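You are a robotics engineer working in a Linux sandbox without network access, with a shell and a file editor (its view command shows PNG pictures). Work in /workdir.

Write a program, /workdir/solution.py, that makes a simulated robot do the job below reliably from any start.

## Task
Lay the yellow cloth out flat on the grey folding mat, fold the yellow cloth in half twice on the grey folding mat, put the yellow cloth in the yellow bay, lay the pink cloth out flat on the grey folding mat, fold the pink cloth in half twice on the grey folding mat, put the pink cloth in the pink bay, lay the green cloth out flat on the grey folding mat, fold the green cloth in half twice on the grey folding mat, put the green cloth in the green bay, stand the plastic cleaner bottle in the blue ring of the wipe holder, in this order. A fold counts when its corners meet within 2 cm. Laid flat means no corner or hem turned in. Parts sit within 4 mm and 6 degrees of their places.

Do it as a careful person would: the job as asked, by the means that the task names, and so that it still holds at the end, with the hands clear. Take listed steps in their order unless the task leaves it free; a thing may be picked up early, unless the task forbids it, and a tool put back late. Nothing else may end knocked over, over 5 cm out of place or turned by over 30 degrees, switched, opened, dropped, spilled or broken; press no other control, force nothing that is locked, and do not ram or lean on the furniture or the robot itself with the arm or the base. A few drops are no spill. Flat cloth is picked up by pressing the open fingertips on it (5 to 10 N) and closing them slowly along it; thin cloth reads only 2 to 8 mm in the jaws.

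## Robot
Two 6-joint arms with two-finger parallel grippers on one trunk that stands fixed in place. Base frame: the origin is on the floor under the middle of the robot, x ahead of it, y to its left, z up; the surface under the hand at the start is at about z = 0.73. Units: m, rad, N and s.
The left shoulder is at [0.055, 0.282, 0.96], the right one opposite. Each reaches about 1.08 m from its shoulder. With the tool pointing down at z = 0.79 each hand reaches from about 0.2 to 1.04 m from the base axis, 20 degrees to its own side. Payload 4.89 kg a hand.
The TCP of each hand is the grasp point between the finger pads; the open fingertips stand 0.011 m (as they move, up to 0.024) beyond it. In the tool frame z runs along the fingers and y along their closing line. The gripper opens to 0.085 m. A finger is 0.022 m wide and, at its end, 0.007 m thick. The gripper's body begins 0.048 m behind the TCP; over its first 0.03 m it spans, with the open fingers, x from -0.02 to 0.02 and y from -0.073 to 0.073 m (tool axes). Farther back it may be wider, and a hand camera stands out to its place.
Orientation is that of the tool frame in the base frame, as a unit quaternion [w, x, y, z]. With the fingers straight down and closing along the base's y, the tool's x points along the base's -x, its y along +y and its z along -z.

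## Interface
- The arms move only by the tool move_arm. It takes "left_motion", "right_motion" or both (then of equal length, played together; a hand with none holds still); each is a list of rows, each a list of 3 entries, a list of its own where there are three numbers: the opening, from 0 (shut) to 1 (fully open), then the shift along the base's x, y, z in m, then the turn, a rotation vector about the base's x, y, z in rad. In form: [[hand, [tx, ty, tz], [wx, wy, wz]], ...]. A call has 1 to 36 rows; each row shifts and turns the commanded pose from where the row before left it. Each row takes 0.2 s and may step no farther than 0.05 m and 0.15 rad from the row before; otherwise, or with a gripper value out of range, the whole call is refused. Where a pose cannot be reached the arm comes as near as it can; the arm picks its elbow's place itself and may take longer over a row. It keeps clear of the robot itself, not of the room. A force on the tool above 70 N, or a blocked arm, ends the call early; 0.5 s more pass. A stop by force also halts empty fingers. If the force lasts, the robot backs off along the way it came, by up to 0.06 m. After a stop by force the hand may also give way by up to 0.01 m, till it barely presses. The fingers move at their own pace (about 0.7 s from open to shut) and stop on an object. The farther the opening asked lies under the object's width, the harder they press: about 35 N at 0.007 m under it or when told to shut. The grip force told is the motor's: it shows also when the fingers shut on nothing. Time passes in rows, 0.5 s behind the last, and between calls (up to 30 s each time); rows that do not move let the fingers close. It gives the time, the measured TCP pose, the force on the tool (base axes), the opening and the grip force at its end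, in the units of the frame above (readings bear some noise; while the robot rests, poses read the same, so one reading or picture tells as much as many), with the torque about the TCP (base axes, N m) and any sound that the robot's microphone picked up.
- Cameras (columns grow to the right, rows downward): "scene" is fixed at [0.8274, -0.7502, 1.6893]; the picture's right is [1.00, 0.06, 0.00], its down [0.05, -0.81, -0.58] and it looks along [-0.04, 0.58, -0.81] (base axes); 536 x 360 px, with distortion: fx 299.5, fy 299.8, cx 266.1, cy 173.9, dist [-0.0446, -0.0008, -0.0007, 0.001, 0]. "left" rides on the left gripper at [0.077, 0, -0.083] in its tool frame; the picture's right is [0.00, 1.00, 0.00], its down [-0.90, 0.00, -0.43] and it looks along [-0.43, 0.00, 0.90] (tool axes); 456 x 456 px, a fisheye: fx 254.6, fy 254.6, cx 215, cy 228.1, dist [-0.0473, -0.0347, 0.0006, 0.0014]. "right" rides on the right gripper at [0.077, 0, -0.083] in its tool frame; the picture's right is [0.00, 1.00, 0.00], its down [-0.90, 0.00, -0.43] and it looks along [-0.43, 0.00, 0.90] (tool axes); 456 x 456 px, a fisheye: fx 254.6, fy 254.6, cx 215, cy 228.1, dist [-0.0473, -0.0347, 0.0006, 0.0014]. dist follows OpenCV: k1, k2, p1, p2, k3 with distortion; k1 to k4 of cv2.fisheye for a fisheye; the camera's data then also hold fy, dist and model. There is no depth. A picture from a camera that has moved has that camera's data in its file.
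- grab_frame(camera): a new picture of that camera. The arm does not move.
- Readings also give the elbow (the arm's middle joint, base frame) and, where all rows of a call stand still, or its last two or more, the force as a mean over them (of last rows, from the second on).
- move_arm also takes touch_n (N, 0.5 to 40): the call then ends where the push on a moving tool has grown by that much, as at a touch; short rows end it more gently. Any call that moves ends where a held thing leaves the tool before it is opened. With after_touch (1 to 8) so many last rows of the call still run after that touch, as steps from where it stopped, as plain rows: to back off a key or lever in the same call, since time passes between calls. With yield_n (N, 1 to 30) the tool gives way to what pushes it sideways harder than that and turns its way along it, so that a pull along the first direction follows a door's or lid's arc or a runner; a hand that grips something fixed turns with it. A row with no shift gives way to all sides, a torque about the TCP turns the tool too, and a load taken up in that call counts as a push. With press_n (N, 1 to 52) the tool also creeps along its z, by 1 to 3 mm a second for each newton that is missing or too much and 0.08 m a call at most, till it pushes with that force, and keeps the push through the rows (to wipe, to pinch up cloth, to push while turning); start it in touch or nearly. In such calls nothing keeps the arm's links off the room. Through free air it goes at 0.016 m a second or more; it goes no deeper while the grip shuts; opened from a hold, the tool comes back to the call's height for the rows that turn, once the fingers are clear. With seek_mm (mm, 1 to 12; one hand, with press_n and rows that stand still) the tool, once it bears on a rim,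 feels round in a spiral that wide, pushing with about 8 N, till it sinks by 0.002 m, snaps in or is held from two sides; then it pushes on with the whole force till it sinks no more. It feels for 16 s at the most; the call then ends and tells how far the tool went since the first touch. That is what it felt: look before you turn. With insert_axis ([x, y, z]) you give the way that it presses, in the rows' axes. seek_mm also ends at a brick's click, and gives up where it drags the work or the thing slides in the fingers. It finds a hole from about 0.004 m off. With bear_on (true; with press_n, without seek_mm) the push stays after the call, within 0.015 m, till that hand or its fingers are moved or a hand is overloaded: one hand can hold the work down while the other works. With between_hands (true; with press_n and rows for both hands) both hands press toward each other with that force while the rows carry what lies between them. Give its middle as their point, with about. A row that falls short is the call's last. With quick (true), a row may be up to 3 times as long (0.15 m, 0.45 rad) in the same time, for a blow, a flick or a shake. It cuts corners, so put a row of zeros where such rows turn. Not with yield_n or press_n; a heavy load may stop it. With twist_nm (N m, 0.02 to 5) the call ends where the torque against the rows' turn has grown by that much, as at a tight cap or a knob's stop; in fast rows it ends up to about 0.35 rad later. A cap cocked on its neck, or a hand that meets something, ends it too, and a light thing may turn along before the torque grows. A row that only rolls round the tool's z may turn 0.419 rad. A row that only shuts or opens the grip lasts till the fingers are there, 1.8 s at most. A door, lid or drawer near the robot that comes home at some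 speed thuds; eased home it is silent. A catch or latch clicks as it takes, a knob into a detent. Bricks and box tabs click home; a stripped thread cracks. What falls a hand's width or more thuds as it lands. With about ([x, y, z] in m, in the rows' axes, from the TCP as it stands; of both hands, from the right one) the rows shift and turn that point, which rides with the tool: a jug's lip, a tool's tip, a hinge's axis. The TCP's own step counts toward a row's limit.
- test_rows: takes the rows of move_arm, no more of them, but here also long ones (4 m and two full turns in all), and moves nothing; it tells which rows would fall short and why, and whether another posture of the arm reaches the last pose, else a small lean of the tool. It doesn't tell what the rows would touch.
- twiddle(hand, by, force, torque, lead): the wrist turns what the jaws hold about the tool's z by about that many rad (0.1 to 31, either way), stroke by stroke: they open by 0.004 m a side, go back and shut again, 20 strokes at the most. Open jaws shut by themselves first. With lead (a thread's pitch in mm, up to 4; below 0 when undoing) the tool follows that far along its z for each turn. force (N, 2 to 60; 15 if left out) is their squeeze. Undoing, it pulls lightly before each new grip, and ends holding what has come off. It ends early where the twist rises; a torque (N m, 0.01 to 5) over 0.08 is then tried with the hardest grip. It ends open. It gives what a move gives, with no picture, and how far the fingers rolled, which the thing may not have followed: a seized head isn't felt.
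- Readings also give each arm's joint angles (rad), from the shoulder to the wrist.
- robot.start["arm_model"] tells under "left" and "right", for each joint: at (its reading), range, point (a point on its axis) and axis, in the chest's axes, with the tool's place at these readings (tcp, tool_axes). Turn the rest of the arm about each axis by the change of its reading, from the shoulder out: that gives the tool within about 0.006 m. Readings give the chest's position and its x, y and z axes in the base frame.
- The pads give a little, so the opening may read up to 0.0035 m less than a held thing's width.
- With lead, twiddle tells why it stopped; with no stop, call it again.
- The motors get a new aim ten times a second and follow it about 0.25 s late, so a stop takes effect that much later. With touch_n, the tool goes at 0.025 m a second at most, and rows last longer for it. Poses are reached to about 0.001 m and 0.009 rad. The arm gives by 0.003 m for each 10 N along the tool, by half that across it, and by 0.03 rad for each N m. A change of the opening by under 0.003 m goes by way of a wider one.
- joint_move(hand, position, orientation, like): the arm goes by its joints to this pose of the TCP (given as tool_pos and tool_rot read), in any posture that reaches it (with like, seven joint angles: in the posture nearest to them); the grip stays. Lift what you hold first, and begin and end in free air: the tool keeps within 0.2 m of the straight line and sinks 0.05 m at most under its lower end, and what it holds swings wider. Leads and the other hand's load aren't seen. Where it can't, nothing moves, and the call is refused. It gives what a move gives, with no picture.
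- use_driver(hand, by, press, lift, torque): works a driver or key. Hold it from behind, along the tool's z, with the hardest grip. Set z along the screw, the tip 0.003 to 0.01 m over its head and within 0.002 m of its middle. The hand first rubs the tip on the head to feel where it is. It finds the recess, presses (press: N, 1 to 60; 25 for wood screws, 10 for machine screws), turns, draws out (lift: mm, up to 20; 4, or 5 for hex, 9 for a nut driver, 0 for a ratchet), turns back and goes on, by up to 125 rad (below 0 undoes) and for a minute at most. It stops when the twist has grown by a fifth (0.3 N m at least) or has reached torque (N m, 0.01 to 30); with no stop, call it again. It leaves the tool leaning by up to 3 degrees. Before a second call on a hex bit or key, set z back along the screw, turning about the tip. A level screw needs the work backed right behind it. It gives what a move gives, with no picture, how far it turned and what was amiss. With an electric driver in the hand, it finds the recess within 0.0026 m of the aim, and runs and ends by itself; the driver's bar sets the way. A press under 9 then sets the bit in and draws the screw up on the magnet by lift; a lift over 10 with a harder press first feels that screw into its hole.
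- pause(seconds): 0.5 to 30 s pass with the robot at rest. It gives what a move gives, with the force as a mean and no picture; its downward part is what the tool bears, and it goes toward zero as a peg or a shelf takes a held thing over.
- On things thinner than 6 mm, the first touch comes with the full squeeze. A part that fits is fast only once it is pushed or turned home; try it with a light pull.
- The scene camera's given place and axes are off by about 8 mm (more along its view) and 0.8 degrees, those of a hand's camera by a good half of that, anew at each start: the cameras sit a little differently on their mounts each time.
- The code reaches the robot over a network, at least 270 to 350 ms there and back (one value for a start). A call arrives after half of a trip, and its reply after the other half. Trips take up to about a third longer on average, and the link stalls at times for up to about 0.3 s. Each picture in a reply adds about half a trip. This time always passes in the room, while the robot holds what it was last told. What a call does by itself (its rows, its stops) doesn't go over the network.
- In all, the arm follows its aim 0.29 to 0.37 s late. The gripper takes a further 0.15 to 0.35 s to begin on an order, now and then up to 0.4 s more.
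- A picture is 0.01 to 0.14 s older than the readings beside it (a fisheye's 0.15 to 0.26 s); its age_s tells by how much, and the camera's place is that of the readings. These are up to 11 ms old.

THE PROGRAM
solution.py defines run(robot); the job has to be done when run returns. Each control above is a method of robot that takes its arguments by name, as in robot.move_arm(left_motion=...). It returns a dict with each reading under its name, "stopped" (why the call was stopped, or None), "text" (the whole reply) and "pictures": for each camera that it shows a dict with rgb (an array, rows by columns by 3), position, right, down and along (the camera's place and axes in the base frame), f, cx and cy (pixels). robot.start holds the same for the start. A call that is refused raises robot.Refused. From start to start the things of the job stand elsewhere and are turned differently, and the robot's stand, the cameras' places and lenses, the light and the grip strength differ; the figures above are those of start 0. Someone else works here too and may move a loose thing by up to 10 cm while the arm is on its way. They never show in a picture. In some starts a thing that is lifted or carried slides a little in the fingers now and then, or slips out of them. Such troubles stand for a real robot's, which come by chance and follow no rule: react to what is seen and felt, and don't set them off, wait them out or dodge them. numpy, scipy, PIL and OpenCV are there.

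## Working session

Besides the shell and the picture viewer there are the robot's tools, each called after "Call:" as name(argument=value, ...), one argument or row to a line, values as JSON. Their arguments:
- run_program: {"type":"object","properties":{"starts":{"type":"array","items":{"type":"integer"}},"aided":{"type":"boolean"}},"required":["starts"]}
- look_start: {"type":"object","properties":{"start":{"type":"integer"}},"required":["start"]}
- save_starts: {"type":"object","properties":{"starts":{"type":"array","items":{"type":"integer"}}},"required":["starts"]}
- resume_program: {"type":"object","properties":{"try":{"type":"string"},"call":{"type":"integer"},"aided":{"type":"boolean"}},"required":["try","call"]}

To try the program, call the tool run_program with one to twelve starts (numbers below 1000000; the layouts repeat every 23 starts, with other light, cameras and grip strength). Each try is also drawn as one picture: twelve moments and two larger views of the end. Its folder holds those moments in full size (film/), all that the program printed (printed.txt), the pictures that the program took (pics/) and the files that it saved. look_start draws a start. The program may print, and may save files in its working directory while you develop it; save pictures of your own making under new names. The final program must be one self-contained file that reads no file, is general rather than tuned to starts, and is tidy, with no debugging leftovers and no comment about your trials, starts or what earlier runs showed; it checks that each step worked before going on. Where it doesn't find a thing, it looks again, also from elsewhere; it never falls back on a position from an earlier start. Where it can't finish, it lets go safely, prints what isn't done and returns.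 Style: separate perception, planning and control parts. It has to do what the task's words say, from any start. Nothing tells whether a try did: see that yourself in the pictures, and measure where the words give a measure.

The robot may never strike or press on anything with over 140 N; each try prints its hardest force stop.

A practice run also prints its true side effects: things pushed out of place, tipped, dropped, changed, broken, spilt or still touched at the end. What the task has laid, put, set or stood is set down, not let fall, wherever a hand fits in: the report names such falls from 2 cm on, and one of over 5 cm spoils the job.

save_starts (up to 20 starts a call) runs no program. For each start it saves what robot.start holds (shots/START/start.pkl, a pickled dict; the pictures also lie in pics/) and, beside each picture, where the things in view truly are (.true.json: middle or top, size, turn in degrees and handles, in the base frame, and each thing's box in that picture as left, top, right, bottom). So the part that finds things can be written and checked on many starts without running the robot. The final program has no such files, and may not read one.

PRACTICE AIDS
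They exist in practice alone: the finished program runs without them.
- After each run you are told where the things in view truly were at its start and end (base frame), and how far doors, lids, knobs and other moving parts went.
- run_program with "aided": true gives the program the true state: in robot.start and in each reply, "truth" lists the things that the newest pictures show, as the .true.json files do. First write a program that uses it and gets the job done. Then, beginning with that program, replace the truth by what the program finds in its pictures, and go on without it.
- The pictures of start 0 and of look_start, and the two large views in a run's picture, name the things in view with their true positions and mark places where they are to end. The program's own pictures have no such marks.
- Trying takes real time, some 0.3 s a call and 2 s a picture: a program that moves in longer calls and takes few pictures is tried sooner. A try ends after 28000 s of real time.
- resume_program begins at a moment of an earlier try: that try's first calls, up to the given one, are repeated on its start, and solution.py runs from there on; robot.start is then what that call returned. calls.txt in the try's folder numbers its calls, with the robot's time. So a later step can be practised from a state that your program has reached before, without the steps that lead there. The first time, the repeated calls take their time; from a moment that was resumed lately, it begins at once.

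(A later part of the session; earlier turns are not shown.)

```bash
cd /workdir; cat src/1_common.py src/2_perception.py
```

```text
"""Flattens three cloths, folds each twice, puts each in its bay and stands the bottle in its ring.

Three parts follow the shared helpers: perception (pictures to things on the table), planning
(things to grips and paths) and control (paths to robot calls, with a check after each step).
"""
from contextlib import suppress
from dataclasses import dataclass, field, replace
from itertools import combinations, product

import cv2
import numpy as np
from scipy.optimize import least_squares
from scipy.spatial.transform import Rotation
import time, pickle  #DBG
LOGF = []  #DBG
def log(*a):  #DBG
    if not LOGF: LOGF.append(open('log.txt', 'w'))  #DBG
    print(*[np.round(x, 4).tolist() if isinstance(x, np.ndarray) else round(float(x), 4) if isinstance(x, (float, np.floating)) else x for x in a], file=LOGF[0], flush=True)  #DBG
OPT = {}  #DBG

HANDS = ("left", "right")
SIDE = {"left": 1.0, "right": -1.0}
OTHER = {"left": "right", "right": "left"}
CLOTHS = ("yellow", "pink", "green")
UP = np.array([0.0, 0.0, 1.0])

TABLE_Z = 0.73
TABLE_MIDDLE, TABLE_HALF = np.array([0.9, -0.07]), np.array([0.33, 0.6])     # the part that is searched
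MAT_Z = TABLE_Z + 0.003
HOLDER_FLOOR_Z = TABLE_Z + 0.005
HOLDER_WALL = 0.013         # its thickness
BAY_FRAME = 0.015
BOTTLE_WIDTH = 0.05
CAP_HEIGHT = 0.122          # of the cap's middle over the bottle's foot
CLOTH_SIDE = 0.256
CLOTH_THICKNESS = 0.0012


def norm(v):
    return np.linalg.norm(v, axis=-1)


def unit(v):
    v = np.asarray(v, float)
    return v / np.maximum(norm(v), 1e-12)[..., None]


def heading(angle):
    return np.array([np.cos(angle), np.sin(angle)])


def bearing(v):
    return np.arctan2(v[..., 1], v[..., 0])


def wrap(angle, period=2 * np.pi):
    return (angle + period / 2) % period - period / 2


def perp(v):
    return np.array([-v[1], v[0]])


def turned(v, angle):
    return np.cos(angle) * v + np.sin(angle) * perp(v)


def cross(a, b):
    return a[..., 0] * b[..., 1] - a[..., 1] * b[..., 0]


def at(xy, z):
    return np.array([xy[0], xy[1], z])


def bell(x, width):
    return np.exp(-(x / width) ** 2)


@dataclass
class Square:
    """A square lying level at height z."""
    centre: np.ndarray
    yaw: float
    side: float
    z: float

    def point(self, ahead, left=0.0):
        return self.centre + ahead * heading(self.yaw) + left * perp(heading(self.yaw))

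    def normals(self):
        return np.array([heading(self.yaw + k * np.pi / 2) for k in range(4)])

    def outside(self, xy):
        """How far points lie outside the square; below zero inside it."""
        return ((np.asarray(xy) - self.centre) @ self.normals().T).max(-1) - self.side / 2


# ======================================================================================
# Perception
# ======================================================================================

# Hue, its tolerance (degrees) and the least saturation of each colour.
COLOURS = {"yellow": (47, 17, 0.38), "pink": (338, 24, 0.2), "green": (138, 35, 0.24),
           "blue": (212, 22, 0.4), "orange": (14, 14, 0.55)}


class View:
    """One picture with its camera model; mount is the camera's shift and turn in its own axes."""

    def __init__(self, camera, picture, mount=np.zeros(6)):
        self.camera = camera
        self.rgb = np.asarray(picture["rgb"])
        self.fisheye = picture.get("model") == "fisheye"
        self.focal = np.array([picture["f"], picture.get("fy", picture["f"])])
        self.centre = np.array([picture["cx"], picture["cy"]])
        self.dist = np.array(picture.get("dist", np.zeros(5)), float)
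        self.given_place = np.array(picture["position"], float)
        self.given_axes = Rotation.from_matrix([picture["right"], picture["down"], picture["along"]]).as_matrix()
        self.correct(mount)

    def correct(self, mount):
        self.place = self.given_place + mount[:3] @ self.given_axes
        self.axes = Rotation.from_rotvec(mount[3:]).as_matrix().T @ self.given_axes

    def project(self, points):
        x, y, z = np.moveaxis((np.asarray(points, float) - self.place) @ self.axes.T, -1, 0)
        k = self.dist
        if self.fisheye:
            r = np.maximum(np.hypot(x, y), 1e-9)
            angle = np.arctan2(r, z)
            t = np.minimum(angle, 1.25) ** 2
            scale = angle * (1 + t * (k[0] + t * (k[1] + t * (k[2] + t * k[3])))) / r
            u, v = x * scale, y * scale
        else:
            x, y = x / np.maximum(z, 1e-3), y / np.maximum(z, 1e-3)
            t = np.minimum(x * x + y * y, 2.5)
            scale = 1 + t * (k[0] + t * (k[1] + t * k[4]))
            u = x * scale + 2 * k[2] * x * y + k[3] * (t + 2 * x * x)
            v = y * scale + k[2] * (t + 2 * y * y) + 2 * k[3] * x * y
        return np.stack([u, v], -1) * self.focal + self.centre

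    def rays(self, pixels):
        pixels = np.asarray(pixels, float).reshape(-1, 1, 2)
        matrix = np.array([[self.focal[0], 0, self.centre[0]], [0, self.focal[1], self.centre[1]], [0, 0, 1]])
        undistort = cv2.fisheye.undistortPoints if self.fisheye else cv2.undistortPoints
        flat = undistort(pixels, matrix, self.dist)[:, 0]
        return unit(np.c_[flat, np.ones(len(flat))] @ self.axes)

    def on_plane(self, pixels, z):
        rays = self.rays(pixels)
        return (self.place + rays * ((z - self.place[2]) / rays[:, 2])[:, None])[:, :2]


class Grid:
    """A top view of part of the table: rows run along -x, columns along -y."""

    def __init__(self, centre, half, step):
        half = np.broadcast_to(half, 2)
        self.step = step
        self.corner = np.asarray(centre[:2], float) + half
        self.shape = tuple(int(round(2 * h / step)) for h in half)

    def xy(self, pixels):
        return self.corner - np.asarray(pixels, float)[..., ::-1] * self.step

    def pixels(self, xy):
        return ((self.corner - np.asarray(xy, float)) / self.step)[..., ::-1]

    def warp(self, view, z, cell=8):
        """The picture as it would look from above if all that it shows lay at height z."""
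        rows, cols = (n // cell + 3 for n in self.shape)
        xy = self.xy(np.moveaxis(np.indices((rows, cols))[::-1], 0, -1) * cell - (cell + 1) / 2)
        coarse = view.project(np.dstack([xy, np.full((rows, cols), z)])).astype(np.float32)
        fine = cv2.resize(coarse, None, fx=cell, fy=cell)[cell:cell + self.shape[0], cell:cell + self.shape[1]]
        return cv2.remap(view.rgb, np.ascontiguousarray(fine), None, cv2.INTER_LINEAR).astype(np.float32)

    def fill(self, mask, square, value, margin=0.0):
        reach = square.side / 2 + margin
        corners = [square.point(a * reach, b * reach) for a, b in ((1, 1), (1, -1), (-1, -1), (-1, 1))]
        cv2.fillPoly(mask, [np.round(self.pixels(corners)).astype(np.int32)], value)


def sample(image, pixels):
    return cv2.remap(image, np.asarray(pixels, np.float32), None, cv2.INTER_LINEAR)


def balanced(image):
    """The picture with the colour cast of its greys taken out, scaled to 0..1."""
    few = image[::5, ::5].reshape(-1, 3).astype(np.float32)
    grey = few[(few.min(1) > 40) & (few.max(1) < 245) & (np.ptp(few, axis=1) < 0.2 * few.max(1))]
    gain = 1 / np.median(grey / grey.mean(1, keepdims=True), axis=0) if len(grey) > 50 else np.ones(3)
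    return (image * (gain / 255).astype(np.float32)).astype(np.float32)


def colour_mask(image, colour):
    """Where a balanced picture has this colour; a blurred border is cut halfway."""
    hue, tolerance, saturation = COLOURS[colour]
    h, s, v = cv2.split(cv2.cvtColor(cv2.GaussianBlur(image, (0, 0), 0.8), cv2.COLOR_RGB2HSV))
    loose = (np.abs(wrap(h - hue, 360)) < tolerance) & (v > 0.07)
    core = loose & (s > saturation)
    if core.sum() < 20:
        return core.astype(np.uint8)
    chroma = s * v
    mask = loose & ((chroma > 0.5 * np.median(chroma[core])) | (s > 0.8 * np.median(s[core])))
    return mask.astype(np.uint8) & cv2.dilate(core.astype(np.uint8), np.ones((5, 5)))


def blobs(mask):
    """The outer contours of a mask, the largest first."""
    return sorted(cv2.findContours(mask, cv2.RETR_EXTERNAL, cv2.CHAIN_APPROX_NONE)[0],
                  key=cv2.contourArea, reverse=True)


def area_of(polygon):
    return cross(polygon, np.roll(polygon, -1, 0)).sum() / 2


def outline_of(mask, grid):
    """The border of the largest blob: smoothed, counterclockwise, a point each millimetre."""
    found = blobs(mask)
    if not found or cv2.contourArea(found[0]) * grid.step ** 2 < 0.002:
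        return None
    points = grid.xy(found[0][:, 0])
    points = sum(w * np.roll(points, k, 0) for k, w in zip(range(-2, 3), (1, 2, 3, 2, 1))) / 9
    points = points if area_of(points) > 0 else points[::-1]
    closed = np.vstack([points, points[:1]])
    run = np.r_[0, np.cumsum(norm(np.diff(closed, axis=0)))]
    even = np.linspace(0, run[-1], int(run[-1] / 0.001), endpoint=False)
    points = np.c_[np.interp(even, run, closed[:, 0]), np.interp(even, run, closed[:, 1])]
    along = unit(np.roll(points, -2, 0) - np.roll(points, 2, 0))
    return points + 0.5 * grid.step * np.c_[along[:, 1], -along[:, 0]]


def fit_line(points):
    """A point on the line through the points, and its direction from the first toward the last."""
    x, y, px, py = cv2.fitLine((points * 1000).astype(np.float32), cv2.DIST_HUBER, 1.0, 0.01, 0.01).ravel()
    direction = np.array([x, y], float)
    return np.array([px, py], float) / 1000, direction * (1 if direction @ (points[-1] - points[0]) > 0 else -1)


def meet(line, other):
    (p, d), (q, e) = line, other
    return p + d * cross(q - p, e) / (cross(d, e) or 1e-9)


def triangulate(places, rays):
    """The point nearest to all the rays, and its greatest distance from one of them."""
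    across = [np.eye(3) - np.outer(ray, ray) for ray in rays]
    point = np.linalg.lstsq(sum(across), sum(m @ p for m, p in zip(across, places)), rcond=None)[0]
    return point, max(norm(m @ (point - p)) for m, p in zip(across, places))


# ---------------------------------------------------------------- the mat and the cameras

def find_mat(view):
    """The large plain light square on the table, roughly."""
    grid = Grid(TABLE_MIDDLE, TABLE_HALF, 0.003)
    top = cv2.GaussianBlur(grid.warp(view, TABLE_Z), (0, 0), 0.8)
    grey = top.mean(2)
    plain = np.ptp(top, axis=2) < 0.22 * grey
    best, best_fill = None, 0.85
    for level in range(70, 220, 15):
        mask = cv2.morphologyEx((plain & (grey > level)).astype(np.uint8), cv2.MORPH_OPEN, np.ones((9, 9)))
        for contour in blobs(mask):
            box = grid.xy(cv2.boxPoints(cv2.minAreaRect(contour)))
            sides = norm(box[1:3] - box[:2])
            fill = cv2.contourArea(contour) * grid.step ** 2 / max(sides.max(), 1e-3) ** 2
            if 1.05 * CLOTH_SIDE < sides.min() and sides.max() < 1.8 * CLOTH_SIDE and fill > best_fill:
                best = Square(box.mean(0), wrap(bearing(box[1] - box[0]), np.pi / 2), sides.mean(), MAT_Z)
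                best_fill = fill
    return best


def mat_edge_pixels(view, mat, span):
    """Pixels where the light mat meets the dark table, and the number of the side that each lies on."""
    grey = view.rgb.astype(np.float32).mean(2)
    chroma = np.ptp(view.rgb, axis=2).astype(np.float32)
    across = np.arange(-span, span, 0.0005)
    pixels, sides = [], []
    for side, normal in enumerate(mat.normals()):
        feet = mat.centre + mat.side * (normal / 2 + np.outer(np.linspace(-0.46, 0.46, 24), perp(normal)))
        xy = feet[:, None] + across[:, None] * normal
        scan = view.project(np.dstack([xy, np.full(xy.shape[:2], mat.z)]))
        level, tint = sample(grey, scan), sample(chroma, scan)
        drop = -cv2.Sobel(cv2.GaussianBlur(level, (13, 1), 2.0), cv2.CV_32F, 1, 0, ksize=1)
        for i, j in enumerate(drop.argmax(1)):
            if not 9 <= j < len(across) - 9:
                continue
            inner, outer = level[i, j - 9], level[i, j + 9]
            if 0.25 * inner < outer < 0.75 * inner and tint[i, j - 9:j + 9].max() < 0.22 * inner:
                before, peak, after = drop[i, j - 1:j + 2]
                shift = 0.5 * (before - after) / min(before - 2 * peak + after, -1e-6)
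                pixels.append(scan[i, j] + shift * (scan[i, j + 1] - scan[i, j]))
                sides.append(side)
    return np.reshape(pixels, (-1, 2)), np.array(sides, int)


def calibrate(views, mat):
    """Fits the mat (at its known height) and the hand cameras' mounts to the mat's edges in the views."""
    guess = np.r_[mat.centre, mat.yaw, mat.side, np.zeros(12)]
    doubt = np.r_[np.ones(4), ([0.004] * 3 + [0.007] * 3) * 2]

    def apply(x):
        mounts = {"left": x[4:10], "right": x[10:]}
        for view in views:
            view.correct(mounts[view.camera])
        return Square(x[:2], x[2], x[3], mat.z), mounts

    def misfit(x, edges):
        square = apply(x)[0]
        parts = [(x - guess) / doubt]
        for view, (pixels, sides) in zip(views, edges):
            if len(sides):
                out = ((view.on_plane(pixels, mat.z) - square.centre) * square.normals()[sides]).sum(1)
                parts.append((out - square.side / 2) / 0.001)
        return np.concatenate(parts)

    x = guess
    for span in (0.024, 0.009):
        square = apply(x)[0]
        edges = [mat_edge_pixels(view, square, span) for view in views]
        x = least_squares(misfit, x, args=(edges,), loss="cauchy", f_scale=100 * span, x_scale=0.003, max_nfev=15).x
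    return apply(x)


def find_brink(views, mat):
    """How far the table reaches in front of the mat's middle: there its tint gives way to the floor's."""
    out = mat.side / 2 + np.arange(0.006, 0.12, 0.001)
    xy = np.array([[mat.point(-ahead, left) for ahead in out] for left in np.linspace(-0.4, 0.4, 30) * mat.side])
    change = np.zeros(len(out) - 8)
    for view in views:
        colour = sample(view.rgb.astype(np.float32), view.project(np.dstack([xy, np.full(xy.shape[:2], TABLE_Z)])))
        seen, warmth = colour.min(2) > 15, np.log((colour[..., 0] + 1) / (colour[..., 2] + 1))
        change += np.median(np.where(seen[:, 8:] & seen[:, :-8], warmth[:, 8:] - warmth[:, :-8], 0), axis=0)
    return out[4 + np.convolve(np.abs(change), np.ones(7), "same").argmax()]


# ---------------------------------------------------------------- cloth

@dataclass
class Tip:
    """A point where a cloth's outline turns sharply outward."""
    xy: np.ndarray
    legs: np.ndarray        # the directions in which the outline leaves it
    angle: float            # between the legs
    straight: float         # how far both legs run straight
    height: float = 0.0     # above the surface

    @property
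    def outward(self):
        return -unit(self.legs.sum(0))

    @property
    def cornerness(self):
        """0..1: how much it looks like a real corner of the cloth lying flat."""
        square = bell(self.angle - np.pi / 2, 0.3)
        return square * min(self.straight / 0.04, 1) * (0.3 + 0.7 * bell(max(self.height, 0), 0.012))
< truncated lines 359-408 >
...  """Four straight sides fitted to an outline."""
    corners: np.ndarray     # counterclockwise
    gaps: np.ndarray        # from each corner to the outline
    stray: float            # the outline's greatest distance from the sides

    @property
    def centre(self):
        return self.corners.mean(0)

    @property
    def sides(self):
        return norm(np.roll(self.corners, -1, 0) - self.corners)

    @property
    def middles(self):
        return (np.roll(self.corners, -1, 0) + self.corners) / 2

    @property
    def normals(self):
        along = unit(np.roll(self.corners, -1, 0) - self.corners)
        return np.c_[along[:, 1], -along[:, 0]]

    @property
    def skew(self):
        return np.abs((self.normals * np.roll(self.normals, 1, 0)).sum(1)).max()


def fit_quad(outline):
    box = cv2.boxPoints(cv2.minAreaRect((outline * 1000).astype(np.float32))).astype(float) / 1000
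    quad = Quad(box if area_of(box) > 0 else box[::-1], np.zeros(4), 0.0)
    for _ in range(2):
        lines = []
        nearest = (outline @ quad.normals.T - (quad.middles * quad.normals).sum(1)).argmax(1)
        for k in range(4):
            along = (outline - quad.middles[k]) @ perp(quad.normals[k])
            points = outline[(nearest == k) & (np.abs(along) < 0.42 * quad.sides[k])]
            lines.append(fit_line(points) if len(points) > 20 else (quad.middles[k], perp(quad.normals[k])))
        quad.corners = np.array([meet(lines[k - 1], lines[k]) for k in range(4)])
    quad.gaps = norm(outline[:, None] - quad.corners).min(0)
    quad.stray = np.abs((outline @ quad.normals.T - (quad.middles * quad.normals).sum(1)).max(1)).max()
    return quad


@dataclass
class Cloth:
    """A cloth as seen from above."""
    outline: np.ndarray
    tips: list
    shade: np.ndarray       # the shadow beside each point of the outline: hardly any where a hem lies flat
    others: np.ndarray      # points of the other cloths nearby

    def __post_init__(self):
        self.area = area_of(self.outline)
        moments = cv2.moments((self.outline * 1000).astype(np.float32))
        self.centre = np.array([moments["m10"], moments["m01"]]) / moments["m00"] / 1000
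        self.quad = fit_quad(self.outline)
        for corner in self.hem_crossings():
            if not any(tip.cornerness > 0.6 and norm(tip.xy - corner.xy) < 0.012 for tip in self.tips):
                self.tips = [tip for tip in self.tips if norm(tip.xy - corner.xy) > 0.035] + [corner]

    def hem_crossings(self):
        """The points where two long straight hems would meet squarely, though the corner itself may be ragged."""
        corners = self.quad.corners
        for k, corner in enumerate(corners):
            legs = unit(corners[[k - 1, k - 3]] - corner)
            probes = corner + np.linspace(0.04, 0.13, 8)[:, None, None] * legs
            stray = norm(probes[..., None, :] - self.outline).min(-1).max()
            if self.quad.gaps[k] < 0.022 and stray < 0.006 and abs(legs[0] @ legs[1]) < 0.28:
                yield Tip(corner, legs, np.arccos(legs[0] @ legs[1]), 0.03)

    def index(self, xy):
        return int(norm(self.outline - xy).argmin())

    def is_blunt(self, corner):
        """Whether the outline stays too far from this corner, and turns too gently there, for its tip to lie out."""
        turn = outline_turns(self.outline, 11).take(self.index(corner) + np.arange(-20, 21), mode="wrap").max()
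        return turn < min(0.6 + 45 * norm(self.border_point(corner) - corner), 0.95)

    def border_point(self, xy):
        return self.outline[self.index(xy)]

    def border(self, a, b):
        """The numbers of the outline's points from a to b, the shorter way round."""
        first, count = self.index(a), len(self.outline)
        span = (self.index(b) - first + count // 2) % count - count // 2
        return (first + np.arange(0, span + np.sign(span + 0.5), np.sign(span + 0.5)).astype(int)) % count

    def run(self, tip, way):
        """The outline from a tip on (way: 1 or -1), as far as it goes without a bend."""
        points = self.outline[(self.index(tip.xy) + way * np.arange(int(1000 * CLOTH_SIDE))) % len(self.outline)]
        course = bearing(points[14:] - points[:-14])[3:]
        bends = np.abs(wrap(course - course[6])) > 0.33
        return points[:10 + np.argmax(np.r_[bends, True])]

    def room(self, xy):
        """How far a point is from the other cloths."""
        return norm(self.others - xy).min() if len(self.others) else 1.0


def edge_shade(views, outline, z):
    """How much darker the surface is right beside each point of an outline than a little farther out."""
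    along = unit(np.roll(outline, -4, 0) - np.roll(outline, 4, 0))
    out = np.c_[along[:, 1], -along[:, 0]]
    xy = outline[:, None] + np.arange(0.001, 0.018, 0.001)[:, None] * out[:, None]
    shades, facing = [], []
    for view in views:
        level = sample(view.rgb.max(2).astype(np.float32), view.project(np.dstack([xy, np.full(xy.shape[:2], z)])))
        level = cv2.GaussianBlur(level, (1, 13), 0, sigmaY=3)
        shades.append(1 - level[:, :6].min(1) / np.maximum(level[:, 11:].mean(1), 1))
        facing.append(((view.place[:2] - outline) * out).sum(1))
    return np.clip(np.where(facing[0] > facing[1], *shades), 0, 0.4)


def cloth_mask(top, colour, grid, bay):
    """Where a top view has this colour on the table, less the narrow frame of the bay that has it too."""
    table, away = np.zeros(grid.shape, np.uint8), np.ones(grid.shape, np.uint8)
    grid.fill(table, Square(TABLE_MIDDLE, 0.0, 2 * TABLE_HALF.max(), TABLE_Z), 1)
    mask = cv2.morphologyEx(colour_mask(top, colour), cv2.MORPH_CLOSE, np.ones((3, 3))) & table
    grid.fill(away, bay, 0, HOLDER_WALL)
    if (mask > away).any():
        width = int(1.7 * BAY_FRAME / grid.step) | 1
        away |= cv2.morphologyEx(mask, cv2.MORPH_OPEN, np.ones((width, width)))
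    return mask & away


def find_cloth(views, colour, grid, z, bays):
    """The cloth of this colour in two views."""
    tops = [balanced(grid.warp(view, z + CLOTH_THICKNESS)) for view in views]
    masks = [cloth_mask(top, colour, grid, bays[colour]) for top in tops]
    both = outline_of(masks[0] & masks[1], grid)
    if both is None:
        return None
    tips = pair_tips(views, [find_tips(outline_of(mask, grid)) for mask in masks], z + CLOTH_THICKNESS)
    for tip in find_tips(both):
        if all(norm(tip.xy - known.xy) > 0.015 for known in tips):
            tips.append(replace(tip, straight=0.5 * tip.straight, height=0.01))
    others = np.zeros((0, 2))
    for other in set(CLOTHS) - {colour}:
        mask = colour_mask(np.ascontiguousarray(tops[0][::4, ::4]), other)
        points = grid.xy(4 * np.argwhere(cv2.morphologyEx(mask, cv2.MORPH_OPEN, np.ones((3, 3))))[:, ::-1])
        others = np.vstack([others, points[bays[other].outside(points) > HOLDER_WALL]])
    return Cloth(both, tips, edge_shade(views, both, z), others)


def spot_cloth(views, colour, bay):
    """The middle of the largest patch of this colour on the table in any of the views."""
    grid = Grid(TABLE_MIDDLE, TABLE_HALF, 0.004)
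    patches = []
    for view in views:
        mask = cloth_mask(balanced(grid.warp(view, TABLE_Z + 0.01)), colour, grid, bay)
        patches += blobs(cv2.morphologyEx(mask, cv2.MORPH_OPEN, np.ones((5, 5))))[:1]
    patch = max(patches, key=cv2.contourArea, default=None)
    if patch is None or cv2.contourArea(patch) * grid.step ** 2 < 0.003:
        return None
    return grid.xy(patch[:, 0].mean(0))


def cover_behind(view, colour, xy):
    """The share of a whole cloth that lies on the table behind this point of its front edge."""
    grid = Grid(xy + [CLOTH_SIDE / 2, 0], np.array([0.5, 0.72]) * CLOTH_SIDE, 0.002)
    return colour_mask(balanced(grid.warp(view, MAT_Z)), colour).sum() * (grid.step / CLOTH_SIDE) ** 2


def is_flat(cloth):
    """Whether all four hems lie out straight at their full length."""
    quad = cloth.quad
    return (quad.sides.min() > CLOTH_SIDE - 0.012 and quad.sides.max() < 1.1 * CLOTH_SIDE and quad.skew < 0.08
            and quad.gaps.max() < 0.008 and quad.stray < 0.009 and not any(map(cloth.is_blunt, quad.corners)))


def find_flaw(cloth):
    """Where an outline falls most short of the whole square: by how much, at which point, and the normals there."""
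    def square(x):
        return Square(x[:2], x[2], CLOTH_SIDE, MAT_Z)

    guess = [*cloth.quad.centre, bearing(cloth.quad.normals[0])]
    whole = square(least_squares(lambda x: square(x).outside(cloth.outline[::8]), guess, loss="cauchy", f_scale=0.0015).x)
    flaws = []
    for normal, share in product(whole.normals(), (*np.linspace(-0.7, 0.7, 9), 1.0)):
        xy = whole.centre + CLOTH_SIDE / 2 * (normal + share * perp(normal))
        depth = norm(cloth.outline - xy).min()
        if share == 1:
            flaws.append((max(depth, 0.011 * cloth.is_blunt(xy)), xy, [normal, perp(normal)]))
        else:
            flaws.append((depth, xy, [normal]))
    return max(flaws, key=lambda flaw: flaw[0])


def is_halved(cloth):
    """Whether the outline is that of the cloth folded once, with its layers on each other."""
    quad = cloth.quad
    excess = np.roll(quad.sides, -quad.sides.argmin()) - CLOTH_SIDE / np.array([2, 1, 2, 1])
    return (np.abs(excess).max() < 0.014 and excess[::2].max() < 0.0095 and quad.skew < 0.15
            and quad.gaps.max() < 0.014 and quad.stray < 0.011)


def is_quartered(cloth, crease, loose):
    """Whether the outline is that of the cloth folded twice, with its layers on each other.

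    The last crease lies toward crease and the corners toward loose; across from them it may be round.
    """
    quad = cloth.quad
    depth, width = (np.ptp(cloth.outline @ normal) - CLOTH_SIDE / 2
                    for normal in np.roll(quad.normals, -np.argmax(quad.normals @ crease), 0)[:2])
    gaps = np.delete(quad.gaps, np.argmin(quad.corners @ loose))
    log('QUART', depth, width, gaps, cloth.area / (CLOTH_SIDE / 2) ** 2, quad.skew)  #DBG
    return (-0.008 < depth < 0.014 and -0.008 < width < 0.017 and gaps.max() < 0.014 and quad.skew < 0.21
            and cloth.area > 0.9 * (CLOTH_SIDE / 2) ** 2)


def is_stowed(views, colour, bay):
    """Whether a folded cloth covers the middle of its bay and keeps within the walls."""
    grid = Grid(bay.centre, bay.side / 2 + 0.04, 0.001)
    masks = [colour_mask(balanced(grid.warp(view, bay.z + 0.004)), colour) for view in views]
    middle, within = np.zeros((2, *grid.shape), np.uint8)
    grid.fill(middle, bay, 1, -BAY_FRAME - 0.003)
    grid.fill(within, bay, 1, 0.004)
    covered, beyond = (masks[0] & masks[1] & middle).sum(), ((masks[0] & masks[1]) > within).sum()
    log('STOWED', covered * grid.step ** 2 / (CLOTH_SIDE / 2) ** 2, beyond * grid.step ** 2)  #DBG
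    return covered * grid.step ** 2 > 0.86 * (CLOTH_SIDE / 2) ** 2 and beyond * grid.step ** 2 < 0.0002


# ---------------------------------------------------------------- the holder and the bottle

def find_bay(view, colour):
    """The square that a frame of this colour marks on the holder's floor."""
    grid = Grid(TABLE_MIDDLE, TABLE_HALF, 0.0015)
    mask = colour_mask(balanced(grid.warp(view, HOLDER_FLOOR_Z)), colour)
    count, labels, boxes, _ = cv2.connectedComponentsWithStats(1 - mask, connectivity=4)
    for label in range(1, count):
        if 0.008 < boxes[label, cv2.CC_STAT_AREA] * grid.step ** 2 < 0.04:
            outline = outline_of((labels == label).astype(np.uint8), grid)
            quad = fit_quad(outline)
            if np.ptp(quad.sides) < 0.012 and quad.skew < 0.1 and quad.stray < 0.008:
                yaw = np.angle(np.exp(4j * bearing(quad.normals)).sum()) / 4
                return Square(quad.centre, yaw, quad.sides.mean() + 2 * BAY_FRAME, HOLDER_FLOOR_Z)
    return None


def coloured_blobs(view, colour):
    mask = colour_mask(balanced(view.rgb), colour)
    return [contour for contour in blobs(mask) if cv2.contourArea(contour) > 12]


@dataclass
class Ring:
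    centre: np.ndarray
    radius: float           # outside
    top: float


def find_ring(views, near):
    """Fits an upright cylinder to the blue patch near a point, as all the views show it."""
    borders = []
    for view in views:
        for contour in coloured_blobs(view, "blue"):
            pixels = contour[:, 0].astype(float)
            xy = view.on_plane(pixels, HOLDER_FLOOR_Z + 0.02)
            if 0.002 < abs(area_of(xy)) < 0.012 and norm(xy.mean(0) - near) < 0.3:
                borders.append((view, pixels + 0.5 * unit(pixels - pixels.mean(0)), xy.mean(0)))
                break
    if not borders:
        return None
    feet = np.vstack([view.on_plane(pixels, HOLDER_FLOOR_Z) for view, pixels, _ in borders])
    slopes = np.vstack([view.on_plane(pixels, HOLDER_FLOOR_Z + 1) for view, pixels, _ in borders]) - feet

    def misfit(x):
        rise = np.clip(((x[:2] - feet) * slopes).sum(1) / (slopes ** 2).sum(1), 0, x[3])
        return norm(feet + rise[:, None] * slopes - x[:2]) - x[2]

    fit = least_squares(misfit, [*borders[0][2], 0.035, 0.03], loss="soft_l1", f_scale=0.001)
    return Ring(fit.x[:2], fit.x[2], HOLDER_FLOOR_Z + fit.x[3]) if np.median(np.abs(fit.fun)) < 0.003 else None


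def cap_sights(view):
    """The ray to each orange patch, and the angle that the patch spans."""
    for contour in coloured_blobs(view, "orange")[:8]:
        moments = cv2.moments(contour)
        middle = np.array([moments["m10"], moments["m01"]]) / moments["m00"]
        yield view.rays(middle)[0], np.sqrt(moments["m00"] + len(contour) / 2) / view.focal[0]


def shows_cap(view, cap):
    """Whether the bottle's cap is still at this point."""
    distance = norm(cap - view.place)
    log('SHOWS', [(round(norm(view.place + distance * ray - cap), 4), round(width * distance, 4)) for ray, width in cap_sights(view)])  #DBG
    return any(norm(view.place + distance * ray - cap) < 0.01 and 0.018 < width * distance < 0.034
               for ray, width in cap_sights(view))


def find_cap(views):
    """The middle of the bottle's orange cap, from the two views that place it best."""
    sights = [(view, *sight) for view in views for sight in cap_sights(view)]
    best, least = None, np.inf
    for pair in combinations(sights, 2):
        (a, ray_a, _), (b, ray_b, _) = pair
        parallax = norm(np.cross(ray_a, ray_b))
        if a is b or parallax < 0.2:
            continue
        point, miss = triangulate([a.place, b.place], [ray_a, ray_b])
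        widths = [width * (point - view.place) @ ray for view, ray, width in pair]
        on_table = (np.abs(point[:2] - TABLE_MIDDLE) < TABLE_HALF).all() and -0.01 < point[2] - TABLE_Z < 0.22
        if on_table and miss < 0.015 and 0.016 < min(widths) and max(widths) < 0.04:
            doubt = (miss + 0.004 * sum(norm(point - view.place) for view in (a, b))) / parallax
            if doubt < least:
                best, least = point, doubt
    return best
```

```bash
cd /workdir; sed -n 1,380p src/3_planning.py
```

```text
# ======================================================================================
# Planning
# ======================================================================================

OPEN = 0.085
PRESS_FORCE = 9.0           # of the fingertips on the cloth, to pinch or to slide it
PARTING_FORCE = 5.0         # to draw a pleat flat
STROKE_FORCE = 3.5          # to smooth it
IRONING_FORCE = 3.0         # to draw the bottom flap of a fold straight
PINCH_GAP = 0.038           # fingers that start closer together often slide over the cloth
SHOULDER = {hand: np.array([0.06, 0.42 * SIDE[hand], 0.96]) for hand in HANDS}
UPPER_ARM, FOREARM, WRIST_OFFSET, WRIST_LINK, TOOL_LENGTH = 0.425, 0.392, 0.134, 0.1, 0.242
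YAW_RANGE = 2.6             # how far a hand may be turned from its arm's heading
SHELF = np.array([0.775, 0.5])      # the arms stay out of the room beyond this x and y
BOTTLE_GRIP = 0.078         # how far over its foot the bottle is held
LEVEL = np.zeros(2)

# Balls that cover a hand with its camera: x, y, z in the tool frame, and the radius.
HAND_BALLS = np.array([[0, 0.018, 0, 0.02], [0, -0.018, 0, 0.02], [0, 0.048, -0.055, 0.025],
                       [0, -0.048, -0.055, 0.025], [0, 0, -0.1, 0.048], [0, 0, -0.16, 0.048],
                       [0.072, 0, -0.1, 0.038], [-0.04, 0, -0.125, 0.038], [0, 0, -0.26, 0.062]])


def tip_length(gap):
    """How far the fingertips stand beyond the TCP."""
    return 0.024 - 0.013 * (gap / OPEN) ** 2.5


def lean_matrix(lean):
    return cv2.Rodrigues(np.array([lean[1], -lean[0], 0.0]))[0]


@dataclass
class Pose:
    """A hand pointing down, turned by yaw, its fingers then swung toward lean by |lean| rad.

    The fingers close across heading(yaw); the camera sits behind them, seen along that heading.
    """
    pos: np.ndarray
    yaw: float
    gap: float
    lean: np.ndarray

    @classmethod
    def measured(cls, position, quaternion, gap, near_yaw):
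        axes = Rotation.from_quat(np.roll(quaternion, -1)).as_matrix()
        lean = unit(axes[:2, 2]) * np.arccos(np.clip(-axes[2, 2], -1, 1))
        yaw = bearing(-lean_matrix(lean).T @ axes[:, 0])
        return cls(np.array(position, float), near_yaw + wrap(yaw - near_yaw), gap, lean)

    @property
    def axes(self):
        c, s = heading(self.yaw)
        return lean_matrix(self.lean) @ np.array([[-c, -s, 0], [-s, c, 0], [0, 0, -1]])

    @property
    def axis(self):
        return -lean_matrix(self.lean)[:, 2]

    @property
    def tip(self):
        return self.pos + tip_length(self.gap) * self.axis

    def moved(self, shift=0.0, gap=None):
        return replace(self, pos=self.pos + shift, gap=self.gap if gap is None else gap)

    def toward(self, goal, share):
        return Pose(self.pos + share * (goal.pos - self.pos), self.yaw + share * (goal.yaw - self.yaw),
                    goal.gap, self.lean + share * (goal.lean - self.lean))


def finger_dip(pose):
    """How far the lowest corner of a leaning hand's fingertips lies under their middle."""
    return 0.011 * abs(pose.axes[2, 0]) + (pose.gap / 2 + 0.007) * abs(pose.axes[2, 1])


def arm_heading(hand, point):
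    out = point[:2] - SHOULDER[hand][:2]
    return bearing(out) + SIDE[hand] * np.arcsin(WRIST_OFFSET / max(norm(out), 0.14))


def wrist_points(hand, pose):
    """The three wrist joints, from the hand back to the forearm."""
    axis = pose.axis
    flange = pose.pos - TOOL_LENGTH * axis
    x, y = perp(heading(arm_heading(hand, flange)))
    middle = flange - WRIST_LINK * unit([-axis[2] * y, axis[2] * x, axis[0] * y - axis[1] * x])
    return flange, middle, middle + SIDE[hand] * WRIST_OFFSET * np.array([x, y, 0])


def spare_reach(hand, pose):
    return UPPER_ARM + FOREARM - norm(wrist_points(hand, pose)[2] - SHOULDER[hand])


def arm_balls(hand, pose):
    """Balls that cover a hand, its wrist and its forearm."""
    flange, middle, wrist = wrist_points(hand, pose)
    span, back = norm(SHOULDER[hand] - wrist), unit(SHOULDER[hand] - wrist)
    cosine = min((FOREARM ** 2 + span ** 2 - UPPER_ARM ** 2) / (2 * FOREARM * span), 1)
    forearm = cosine * back + np.sqrt(1 - cosine ** 2) * unit(UP - back[2] * back)
    links = [flange, middle, (middle + wrist) / 2, wrist] + [wrist + s * forearm for s in (0.08, 0.16, 0.24)]
    return (np.vstack([pose.pos + HAND_BALLS[:, :3] @ pose.axes.T, links]),
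            np.r_[HAND_BALLS[:, 3], np.full(len(links), 0.062)])


def reaching(hand, tip, yaw, gap, lean=LEVEL, way=None, spare=0.012):
    """The pose with the fingertips at tip, leaned further (toward way) as far as the reach needs."""
    way = heading(arm_heading(hand, tip)) if way is None else way
    for extra in np.arange(0, 1.0, 0.03):
        pose = Pose(tip, yaw, gap, lean + extra * way)
        pose = pose.moved(-tip_length(gap) * pose.axis)
        if spare_reach(hand, pose) >= spare:
            break
    return pose


def awkwardness(poses):
    """How far the hands are turned from where their cameras point away from each other."""
    return sum(abs(pose.yaw + 0.6 * SIDE[hand]) for hand, pose in poses.items())


def steps(poses, stages, stride=0.045):
    """Both hands' poses, row by row, through the stages; a stage maps hands to their next poses."""
    for stage in stages:
        goal = {**poses, **stage}
        count = int(np.ceil(max(max(norm(goal[h].pos - poses[h].pos) / stride, 1,
                                    (abs(goal[h].yaw - poses[h].yaw) + norm(goal[h].lean - poses[h].lean)) / 0.145)
                                for h in HANDS)))
        for i in range(1, count + 1):
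            yield {hand: poses[hand].toward(goal[hand], i / count) for hand in HANDS}
        poses = goal


def lay_track(hang, brush, last=0.003):
    """The fingertips' distance from their end and their height while they lay hanging cloth down.

    The track starts flat enough for the surface to brush the hem backward.
    """
    return [(hang + brush, hang + 0.02), (hang + brush - 0.07, hang - 0.03), (0.025, last + 0.017), (0.0, last)]


def fold_track(last):
    """The track for cloth that hangs doubled. It ends with a low stretch, which draws the bottom flap straight."""
    low = OPT.get('low', 0.028)
    return [(back + low, height) for back, height in lay_track(0.11, 0.06, last)] + [(0.0, last)] * (low > 0)


@dataclass
class Grip:
    """A pinch. Its directions are those at pick-up; they turn with the hand."""
    xy: np.ndarray          # where the fingertips come down, midway between them
    ridge: np.ndarray       # along the pleat that they raise
    facing: np.ndarray      # what has to point forward when the cloth is laid
    inward: np.ndarray      # the step to a second try
    gap: float = PINCH_GAP
    parting: list = ()              # the shifts and openings that draw the pleat flat on letting go
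    lean: np.ndarray = field(default_factory=LEVEL.copy)
    drift: np.ndarray = None        # the hand's shift while the fingers shut
    peel: np.ndarray = None         # to take two loose layers, the top one is slid this far and back
    least: float = 0.0013           # the opening reads at least this much when all the layers are held
    firm: bool = False              # whether no layer may creep in the fingers


@dataclass
class Handling:
    """One go at a cloth. Approach, lift and lay are lists of stages."""
    grips: dict
    approach: list
    lift: list
    lay: list
    parting: list           # step by step, each hand with its shift and opening as it lets go
    way: np.ndarray         # in which the cloth is laid
    stretch: float = 0.0    # how far two hands may part to pull the cloth taut before they lay it
    ironed: bool = False    # whether the fingertips bear on the cloth through the last stage of the lay


@dataclass
class Slide:
    """Both hands press on the cloth and one or both slide along the table, which leaves no pleat."""
    grips: dict
    approach: list
    goal: dict
    force: float
    after: "Progress"


@dataclass
class Progress:
    """What is known of a cloth beyond what the pictures show."""
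    folds: int = None               # as last seen; None while it is neither flat nor neatly folded
    crease: np.ndarray = None       # the side on which the last fold has left its crease
    loose: np.ndarray = None        # the diagonal toward the four corners, once it is folded twice
    held: list = field(default_factory=list)        # the points by which it was last laid
    missed: list = field(default_factory=list)      # where pinches have failed since
    stroked: list = field(default_factory=list)     # where it has been smoothed since
    towed: bool = False

    def laid(self, way):
        """The same for the twice folded cloth with its crease turned toward way."""
        return replace(self, crease=way, loose=turned(self.loose, bearing(way) - bearing(self.crease)))

    def after(self, handling, held):
        """What is known once a handling has left the cloth with these points."""
        if self.folds == 2:
            return self.laid(handling.way)
        hem = [xy for xy, grip in zip(held, handling.grips.values()) if grip.peel is not None]
        loose = unit(hem[0] - np.mean(held, axis=0)) - handling.way if hem else None
        return Progress(self.folds, handling.way, loose, held)


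class Planner:
    """Finds poses and paths that the arms can reach without meeting each other, the bottle or the shelf."""

    def __init__(self):
        self.mat = None
        self.brink = None
        self.bays = {}
        self.cap = None
        self.random = np.random.default_rng(0)

    # ------------------------------------------------------------ free motion

    def clear(self, poses):
        balls = {hand: arm_balls(hand, pose) for hand, pose in poses.items()}
        for hand, (points, radii) in balls.items():
            pose = poses[hand]
            if spare_reach(hand, pose) < 0.002 or abs(pose.yaw - arm_heading(hand, pose.pos)) > YAW_RANGE:
                return False
            if (norm(np.maximum(SHELF - points[:, :2], 0)) < radii + 0.005).any():
                return False
            if self.cap is not None:
                over = np.maximum(points[:, 2] - self.cap[2], 0)
                if (np.hypot(norm(points[:, :2] - self.cap[:2]), over) < radii + 0.035).any():
                    return False
        if len(balls) < 2:
            return True
        (a, a_radii), (b, b_radii) = balls.values()
        return (norm(a[:, None] - b) - a_radii[:, None] - b_radii).min() > 0.012

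    def passable(self, poses, stages):
        return all(self.clear(row) for row in list(steps(poses, stages))[:0:-2])

    def park(self, hand):
        return reaching(hand, np.array([0.6, 0.42 * SIDE[hand] - 0.04, TABLE_Z + 0.27]), 0.0, OPEN)

    def route(self, poses, goal):
        """Stages through free air to the goal, or None."""
        parked = {hand: self.park(hand) for hand in HANDS}
        for via in ([], *([{hand: pose}] for hand, pose in goal.items()), [parked]):
            if self.passable(poses, via + [{**poses, **goal}]):
                return via + [{**poses, **goal}]
        return None

    def lookout(self, hand, xy, yaw=0.0, height=0.235):
        """A pose over a spot, drawn back toward the robot as far as it takes to be clear."""
        for back in np.arange(0, 0.3, 0.03):
            pose = reaching(hand, at(xy, TABLE_Z + height) - [back, 0, 0], yaw, OPEN)
            if self.clear({hand: pose}):
                break
        return pose

    def watch(self):
        """Both hands over the mat, where their cameras see all of it."""
        return {hand: self.lookout(hand, self.mat.centre + [0.01, 0.11 * SIDE[hand]]) for hand in HANDS}

    def calibration_poses(self):
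        return [{hand: self.lookout(hand, self.mat.centre + [-0.06, apart * SIDE[hand]], yaw * SIDE[hand], height)
                 for hand in HANDS} for apart, yaw, height in ((0.16, 0.9, 0.26), (0.13, -0.9, 0.19))]

    def viewpoints(self, xy, hand=None):
        """A hand and two goals from which its camera sees a spot, with the other hand away."""
        hand = hand or ("left" if xy[1] > self.mat.centre[1] else "right")
        middle = np.clip(xy, [0.6, -0.6], [0.92, SHELF[1] - 0.2])
        return hand, [{hand: self.lookout(hand, middle + [0, side * SIDE[hand]]), OTHER[hand]: self.park(OTHER[hand])}
                      for side in (0.07, -0.07)]

    # ------------------------------------------------------------ pinching and laying

    def inland(self, xy):
        """How far points lie from the table's front edge."""
        return (xy - self.mat.centre) @ heading(self.mat.yaw) + self.brink

    def off_holder(self, xy):
        """How far points lie outside the nearest bay; below zero in one."""
        return np.min([bay.outside(xy) for bay in self.bays.values()], axis=0)

    def floor(self, grip):
        """The height of the surface under a grip, or None where a finger would meet a wall or miss the table."""
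        reach = grip.gap / 2 + 0.007
        points = np.array([grip.xy + a * 0.011 * grip.ridge + b * reach * perp(grip.ridge)
                           for a in (-1, 1) for b in np.linspace(-1, 1, 5)])
        outside = self.off_holder(points)
        if outside.min() > HOLDER_WALL + 0.004 and self.inland(points).min() > 0:
            return self.mat.z
        return HOLDER_FLOOR_Z if outside.max() < -0.003 else None

    def pinch_poses(self, hand, grip):
        """The poses just over the cloth in which a hand can make this grip."""
        ahead, z = arm_heading(hand, grip.xy), self.floor(grip)
        for yaw in ahead + wrap(bearing(grip.ridge) + np.array([0, np.pi]) - ahead) if z else ():
            way = heading(ahead + wrap(yaw - ahead, np.pi))
            pose = reaching(hand, at(grip.xy, z + 0.003), yaw, grip.gap, grip.lean, way, spare=0.006)
            if norm(pose.lean - grip.lean) < 0.45 and self.clear({hand: pose}):
                yield pose.moved(finger_dip(pose) * UP)

    def choices(self, grips):
        """All the ways to pose the hands for these grips, the easiest first."""
        poses = product(*(self.pinch_poses(*item) for item in grips.items()))
        return sorted((dict(zip(grips, choice)) for choice in poses), key=awkwardness)

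    def approach(self, poses, pinches):
        over = {hand: reaching(hand, pose.tip + 0.07 * UP, pose.yaw, pose.gap, pose.lean) for hand, pose in pinches.items()}
        stages = self.route(poses, {**{hand: self.park(hand) for hand in HANDS}, **over})
        return stages and stages + [{hand: pose.moved(0.01 * UP) for hand, pose in pinches.items()}, pinches]

    def carry(self, poses, grips, end, way, track, z=None, tilt=0.0, stretch=0.0):
        """The go that lifts the cloth at these grips and lays it toward way along a track, or None.

        The point midway between the hands ends at end, and the hands then lean ahead by tilt.
        """
        z = self.mat.z if z is None else z
        middle = np.mean([grip.xy for grip in grips.values()], axis=0)
        over_holder = self.off_holder([middle, end]).min() < 0
        facing = sum(grip.facing for grip in grips.values())
        if len(grips) == 2:
            normal = perp(grips["left"].xy - middle)
            facing = normal * np.sign(normal @ facing)
        turn = wrap(bearing(way) - bearing(facing))
        spins = {hand: turn + wrap(bearing(way) - bearing(grip.facing) - turn) for hand, grip in grips.items()}

        def held(pinches, point, share=1.0, lean=LEVEL):
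            stage = {}
            for hand, grip in grips.items():
                pose = reaching(hand, point + at(turned(grip.xy - middle, share * turn), 0),
                                pinches[hand].yaw + share * spins[hand], 0.0, turned(grip.lean, share * turn) + lean)
                stage[hand] = pose.moved(finger_dip(pose) * UP)
            return stage

        for pinches in self.choices(grips):
            points = [at(end - back * way, z + height) for back, height in track]
            lay = [held(pinches, point, lean=-way * tilt * (1 - back / track[0][0])) for point, (back, _) in zip(points, track)]
            if not (self.clear(pinches) and all(self.clear(stage) for stage in lay)):
                continue
            raised = at(middle, points[0][2] if over_holder else min(z + 0.13, points[0][2]))
            shares = (0.0, 0.35, 0.7) if abs(turn) > 0.4 else (0.0,)
            lift = [held(pinches, raised + share * (points[0] - raised), share) for share in shares] + lay[:1]
            approach = self.approach(poses, pinches)
            if approach and self.passable(approach[-3], approach[-2:] + lift + lay[1:]):
                parting = zip(*([(hand, turned(shift, spins[hand]), gap) for shift, gap in grip.parting]
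                                for hand, grip in grips.items()))
                return Handling(grips, approach, lift, lay[1:], list(parting), way, stretch)
        return None

    def slide(self, poses, grips, goals, turn, force, after):
        """The go that presses the fingertips on the cloth at these grips and slides them to the goals, or None."""
        for presses in self.choices(grips):
            goal = {hand: reaching(hand, at(xy, presses[hand].tip[2]), presses[hand].yaw + turn, presses[hand].gap, spare=0.006)
                    for hand, xy in goals.items()}
            approach = self.clear(presses) and self.clear({**presses, **goal}) and self.approach(poses, presses)
            if approach:
                return Slide(grips, approach, goal, force, after)
        return None

    # ------------------------------------------------------------ laying flat

    def lanes(self):
        """The end and the direction of each line along which a cloth can be drawn out over the mat."""
        for slant, side in product((0.65, -0.65, 0.0), (1, -1)):
            way = side * heading(self.mat.yaw + np.pi / 2 + slant)
            middle = self.mat.point(-0.025, 0.005) if slant else self.mat.point(-0.05, 0.06)
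            yield middle + 0.155 * way, way

    def trail(self, poses, grip, cloth):
        """One hand lifts the cloth and draws it out in a line, so that its corners show."""
        def cost(hand, end, way):
            crowded = min(cloth.room(end - back * way) for back in (0, 0.1, 0.2, 0.3, 0.36)) < 0.07
            far = max(norm(xy - SHOULDER[hand][:2]) for xy in (grip.xy, end, end - 0.37 * way))
            return abs(wrap(bearing(way) - bearing(grip.facing))) / 2 + 5 * norm(end - 0.37 * way - grip.xy) + 5 * crowded + 8 * far
```

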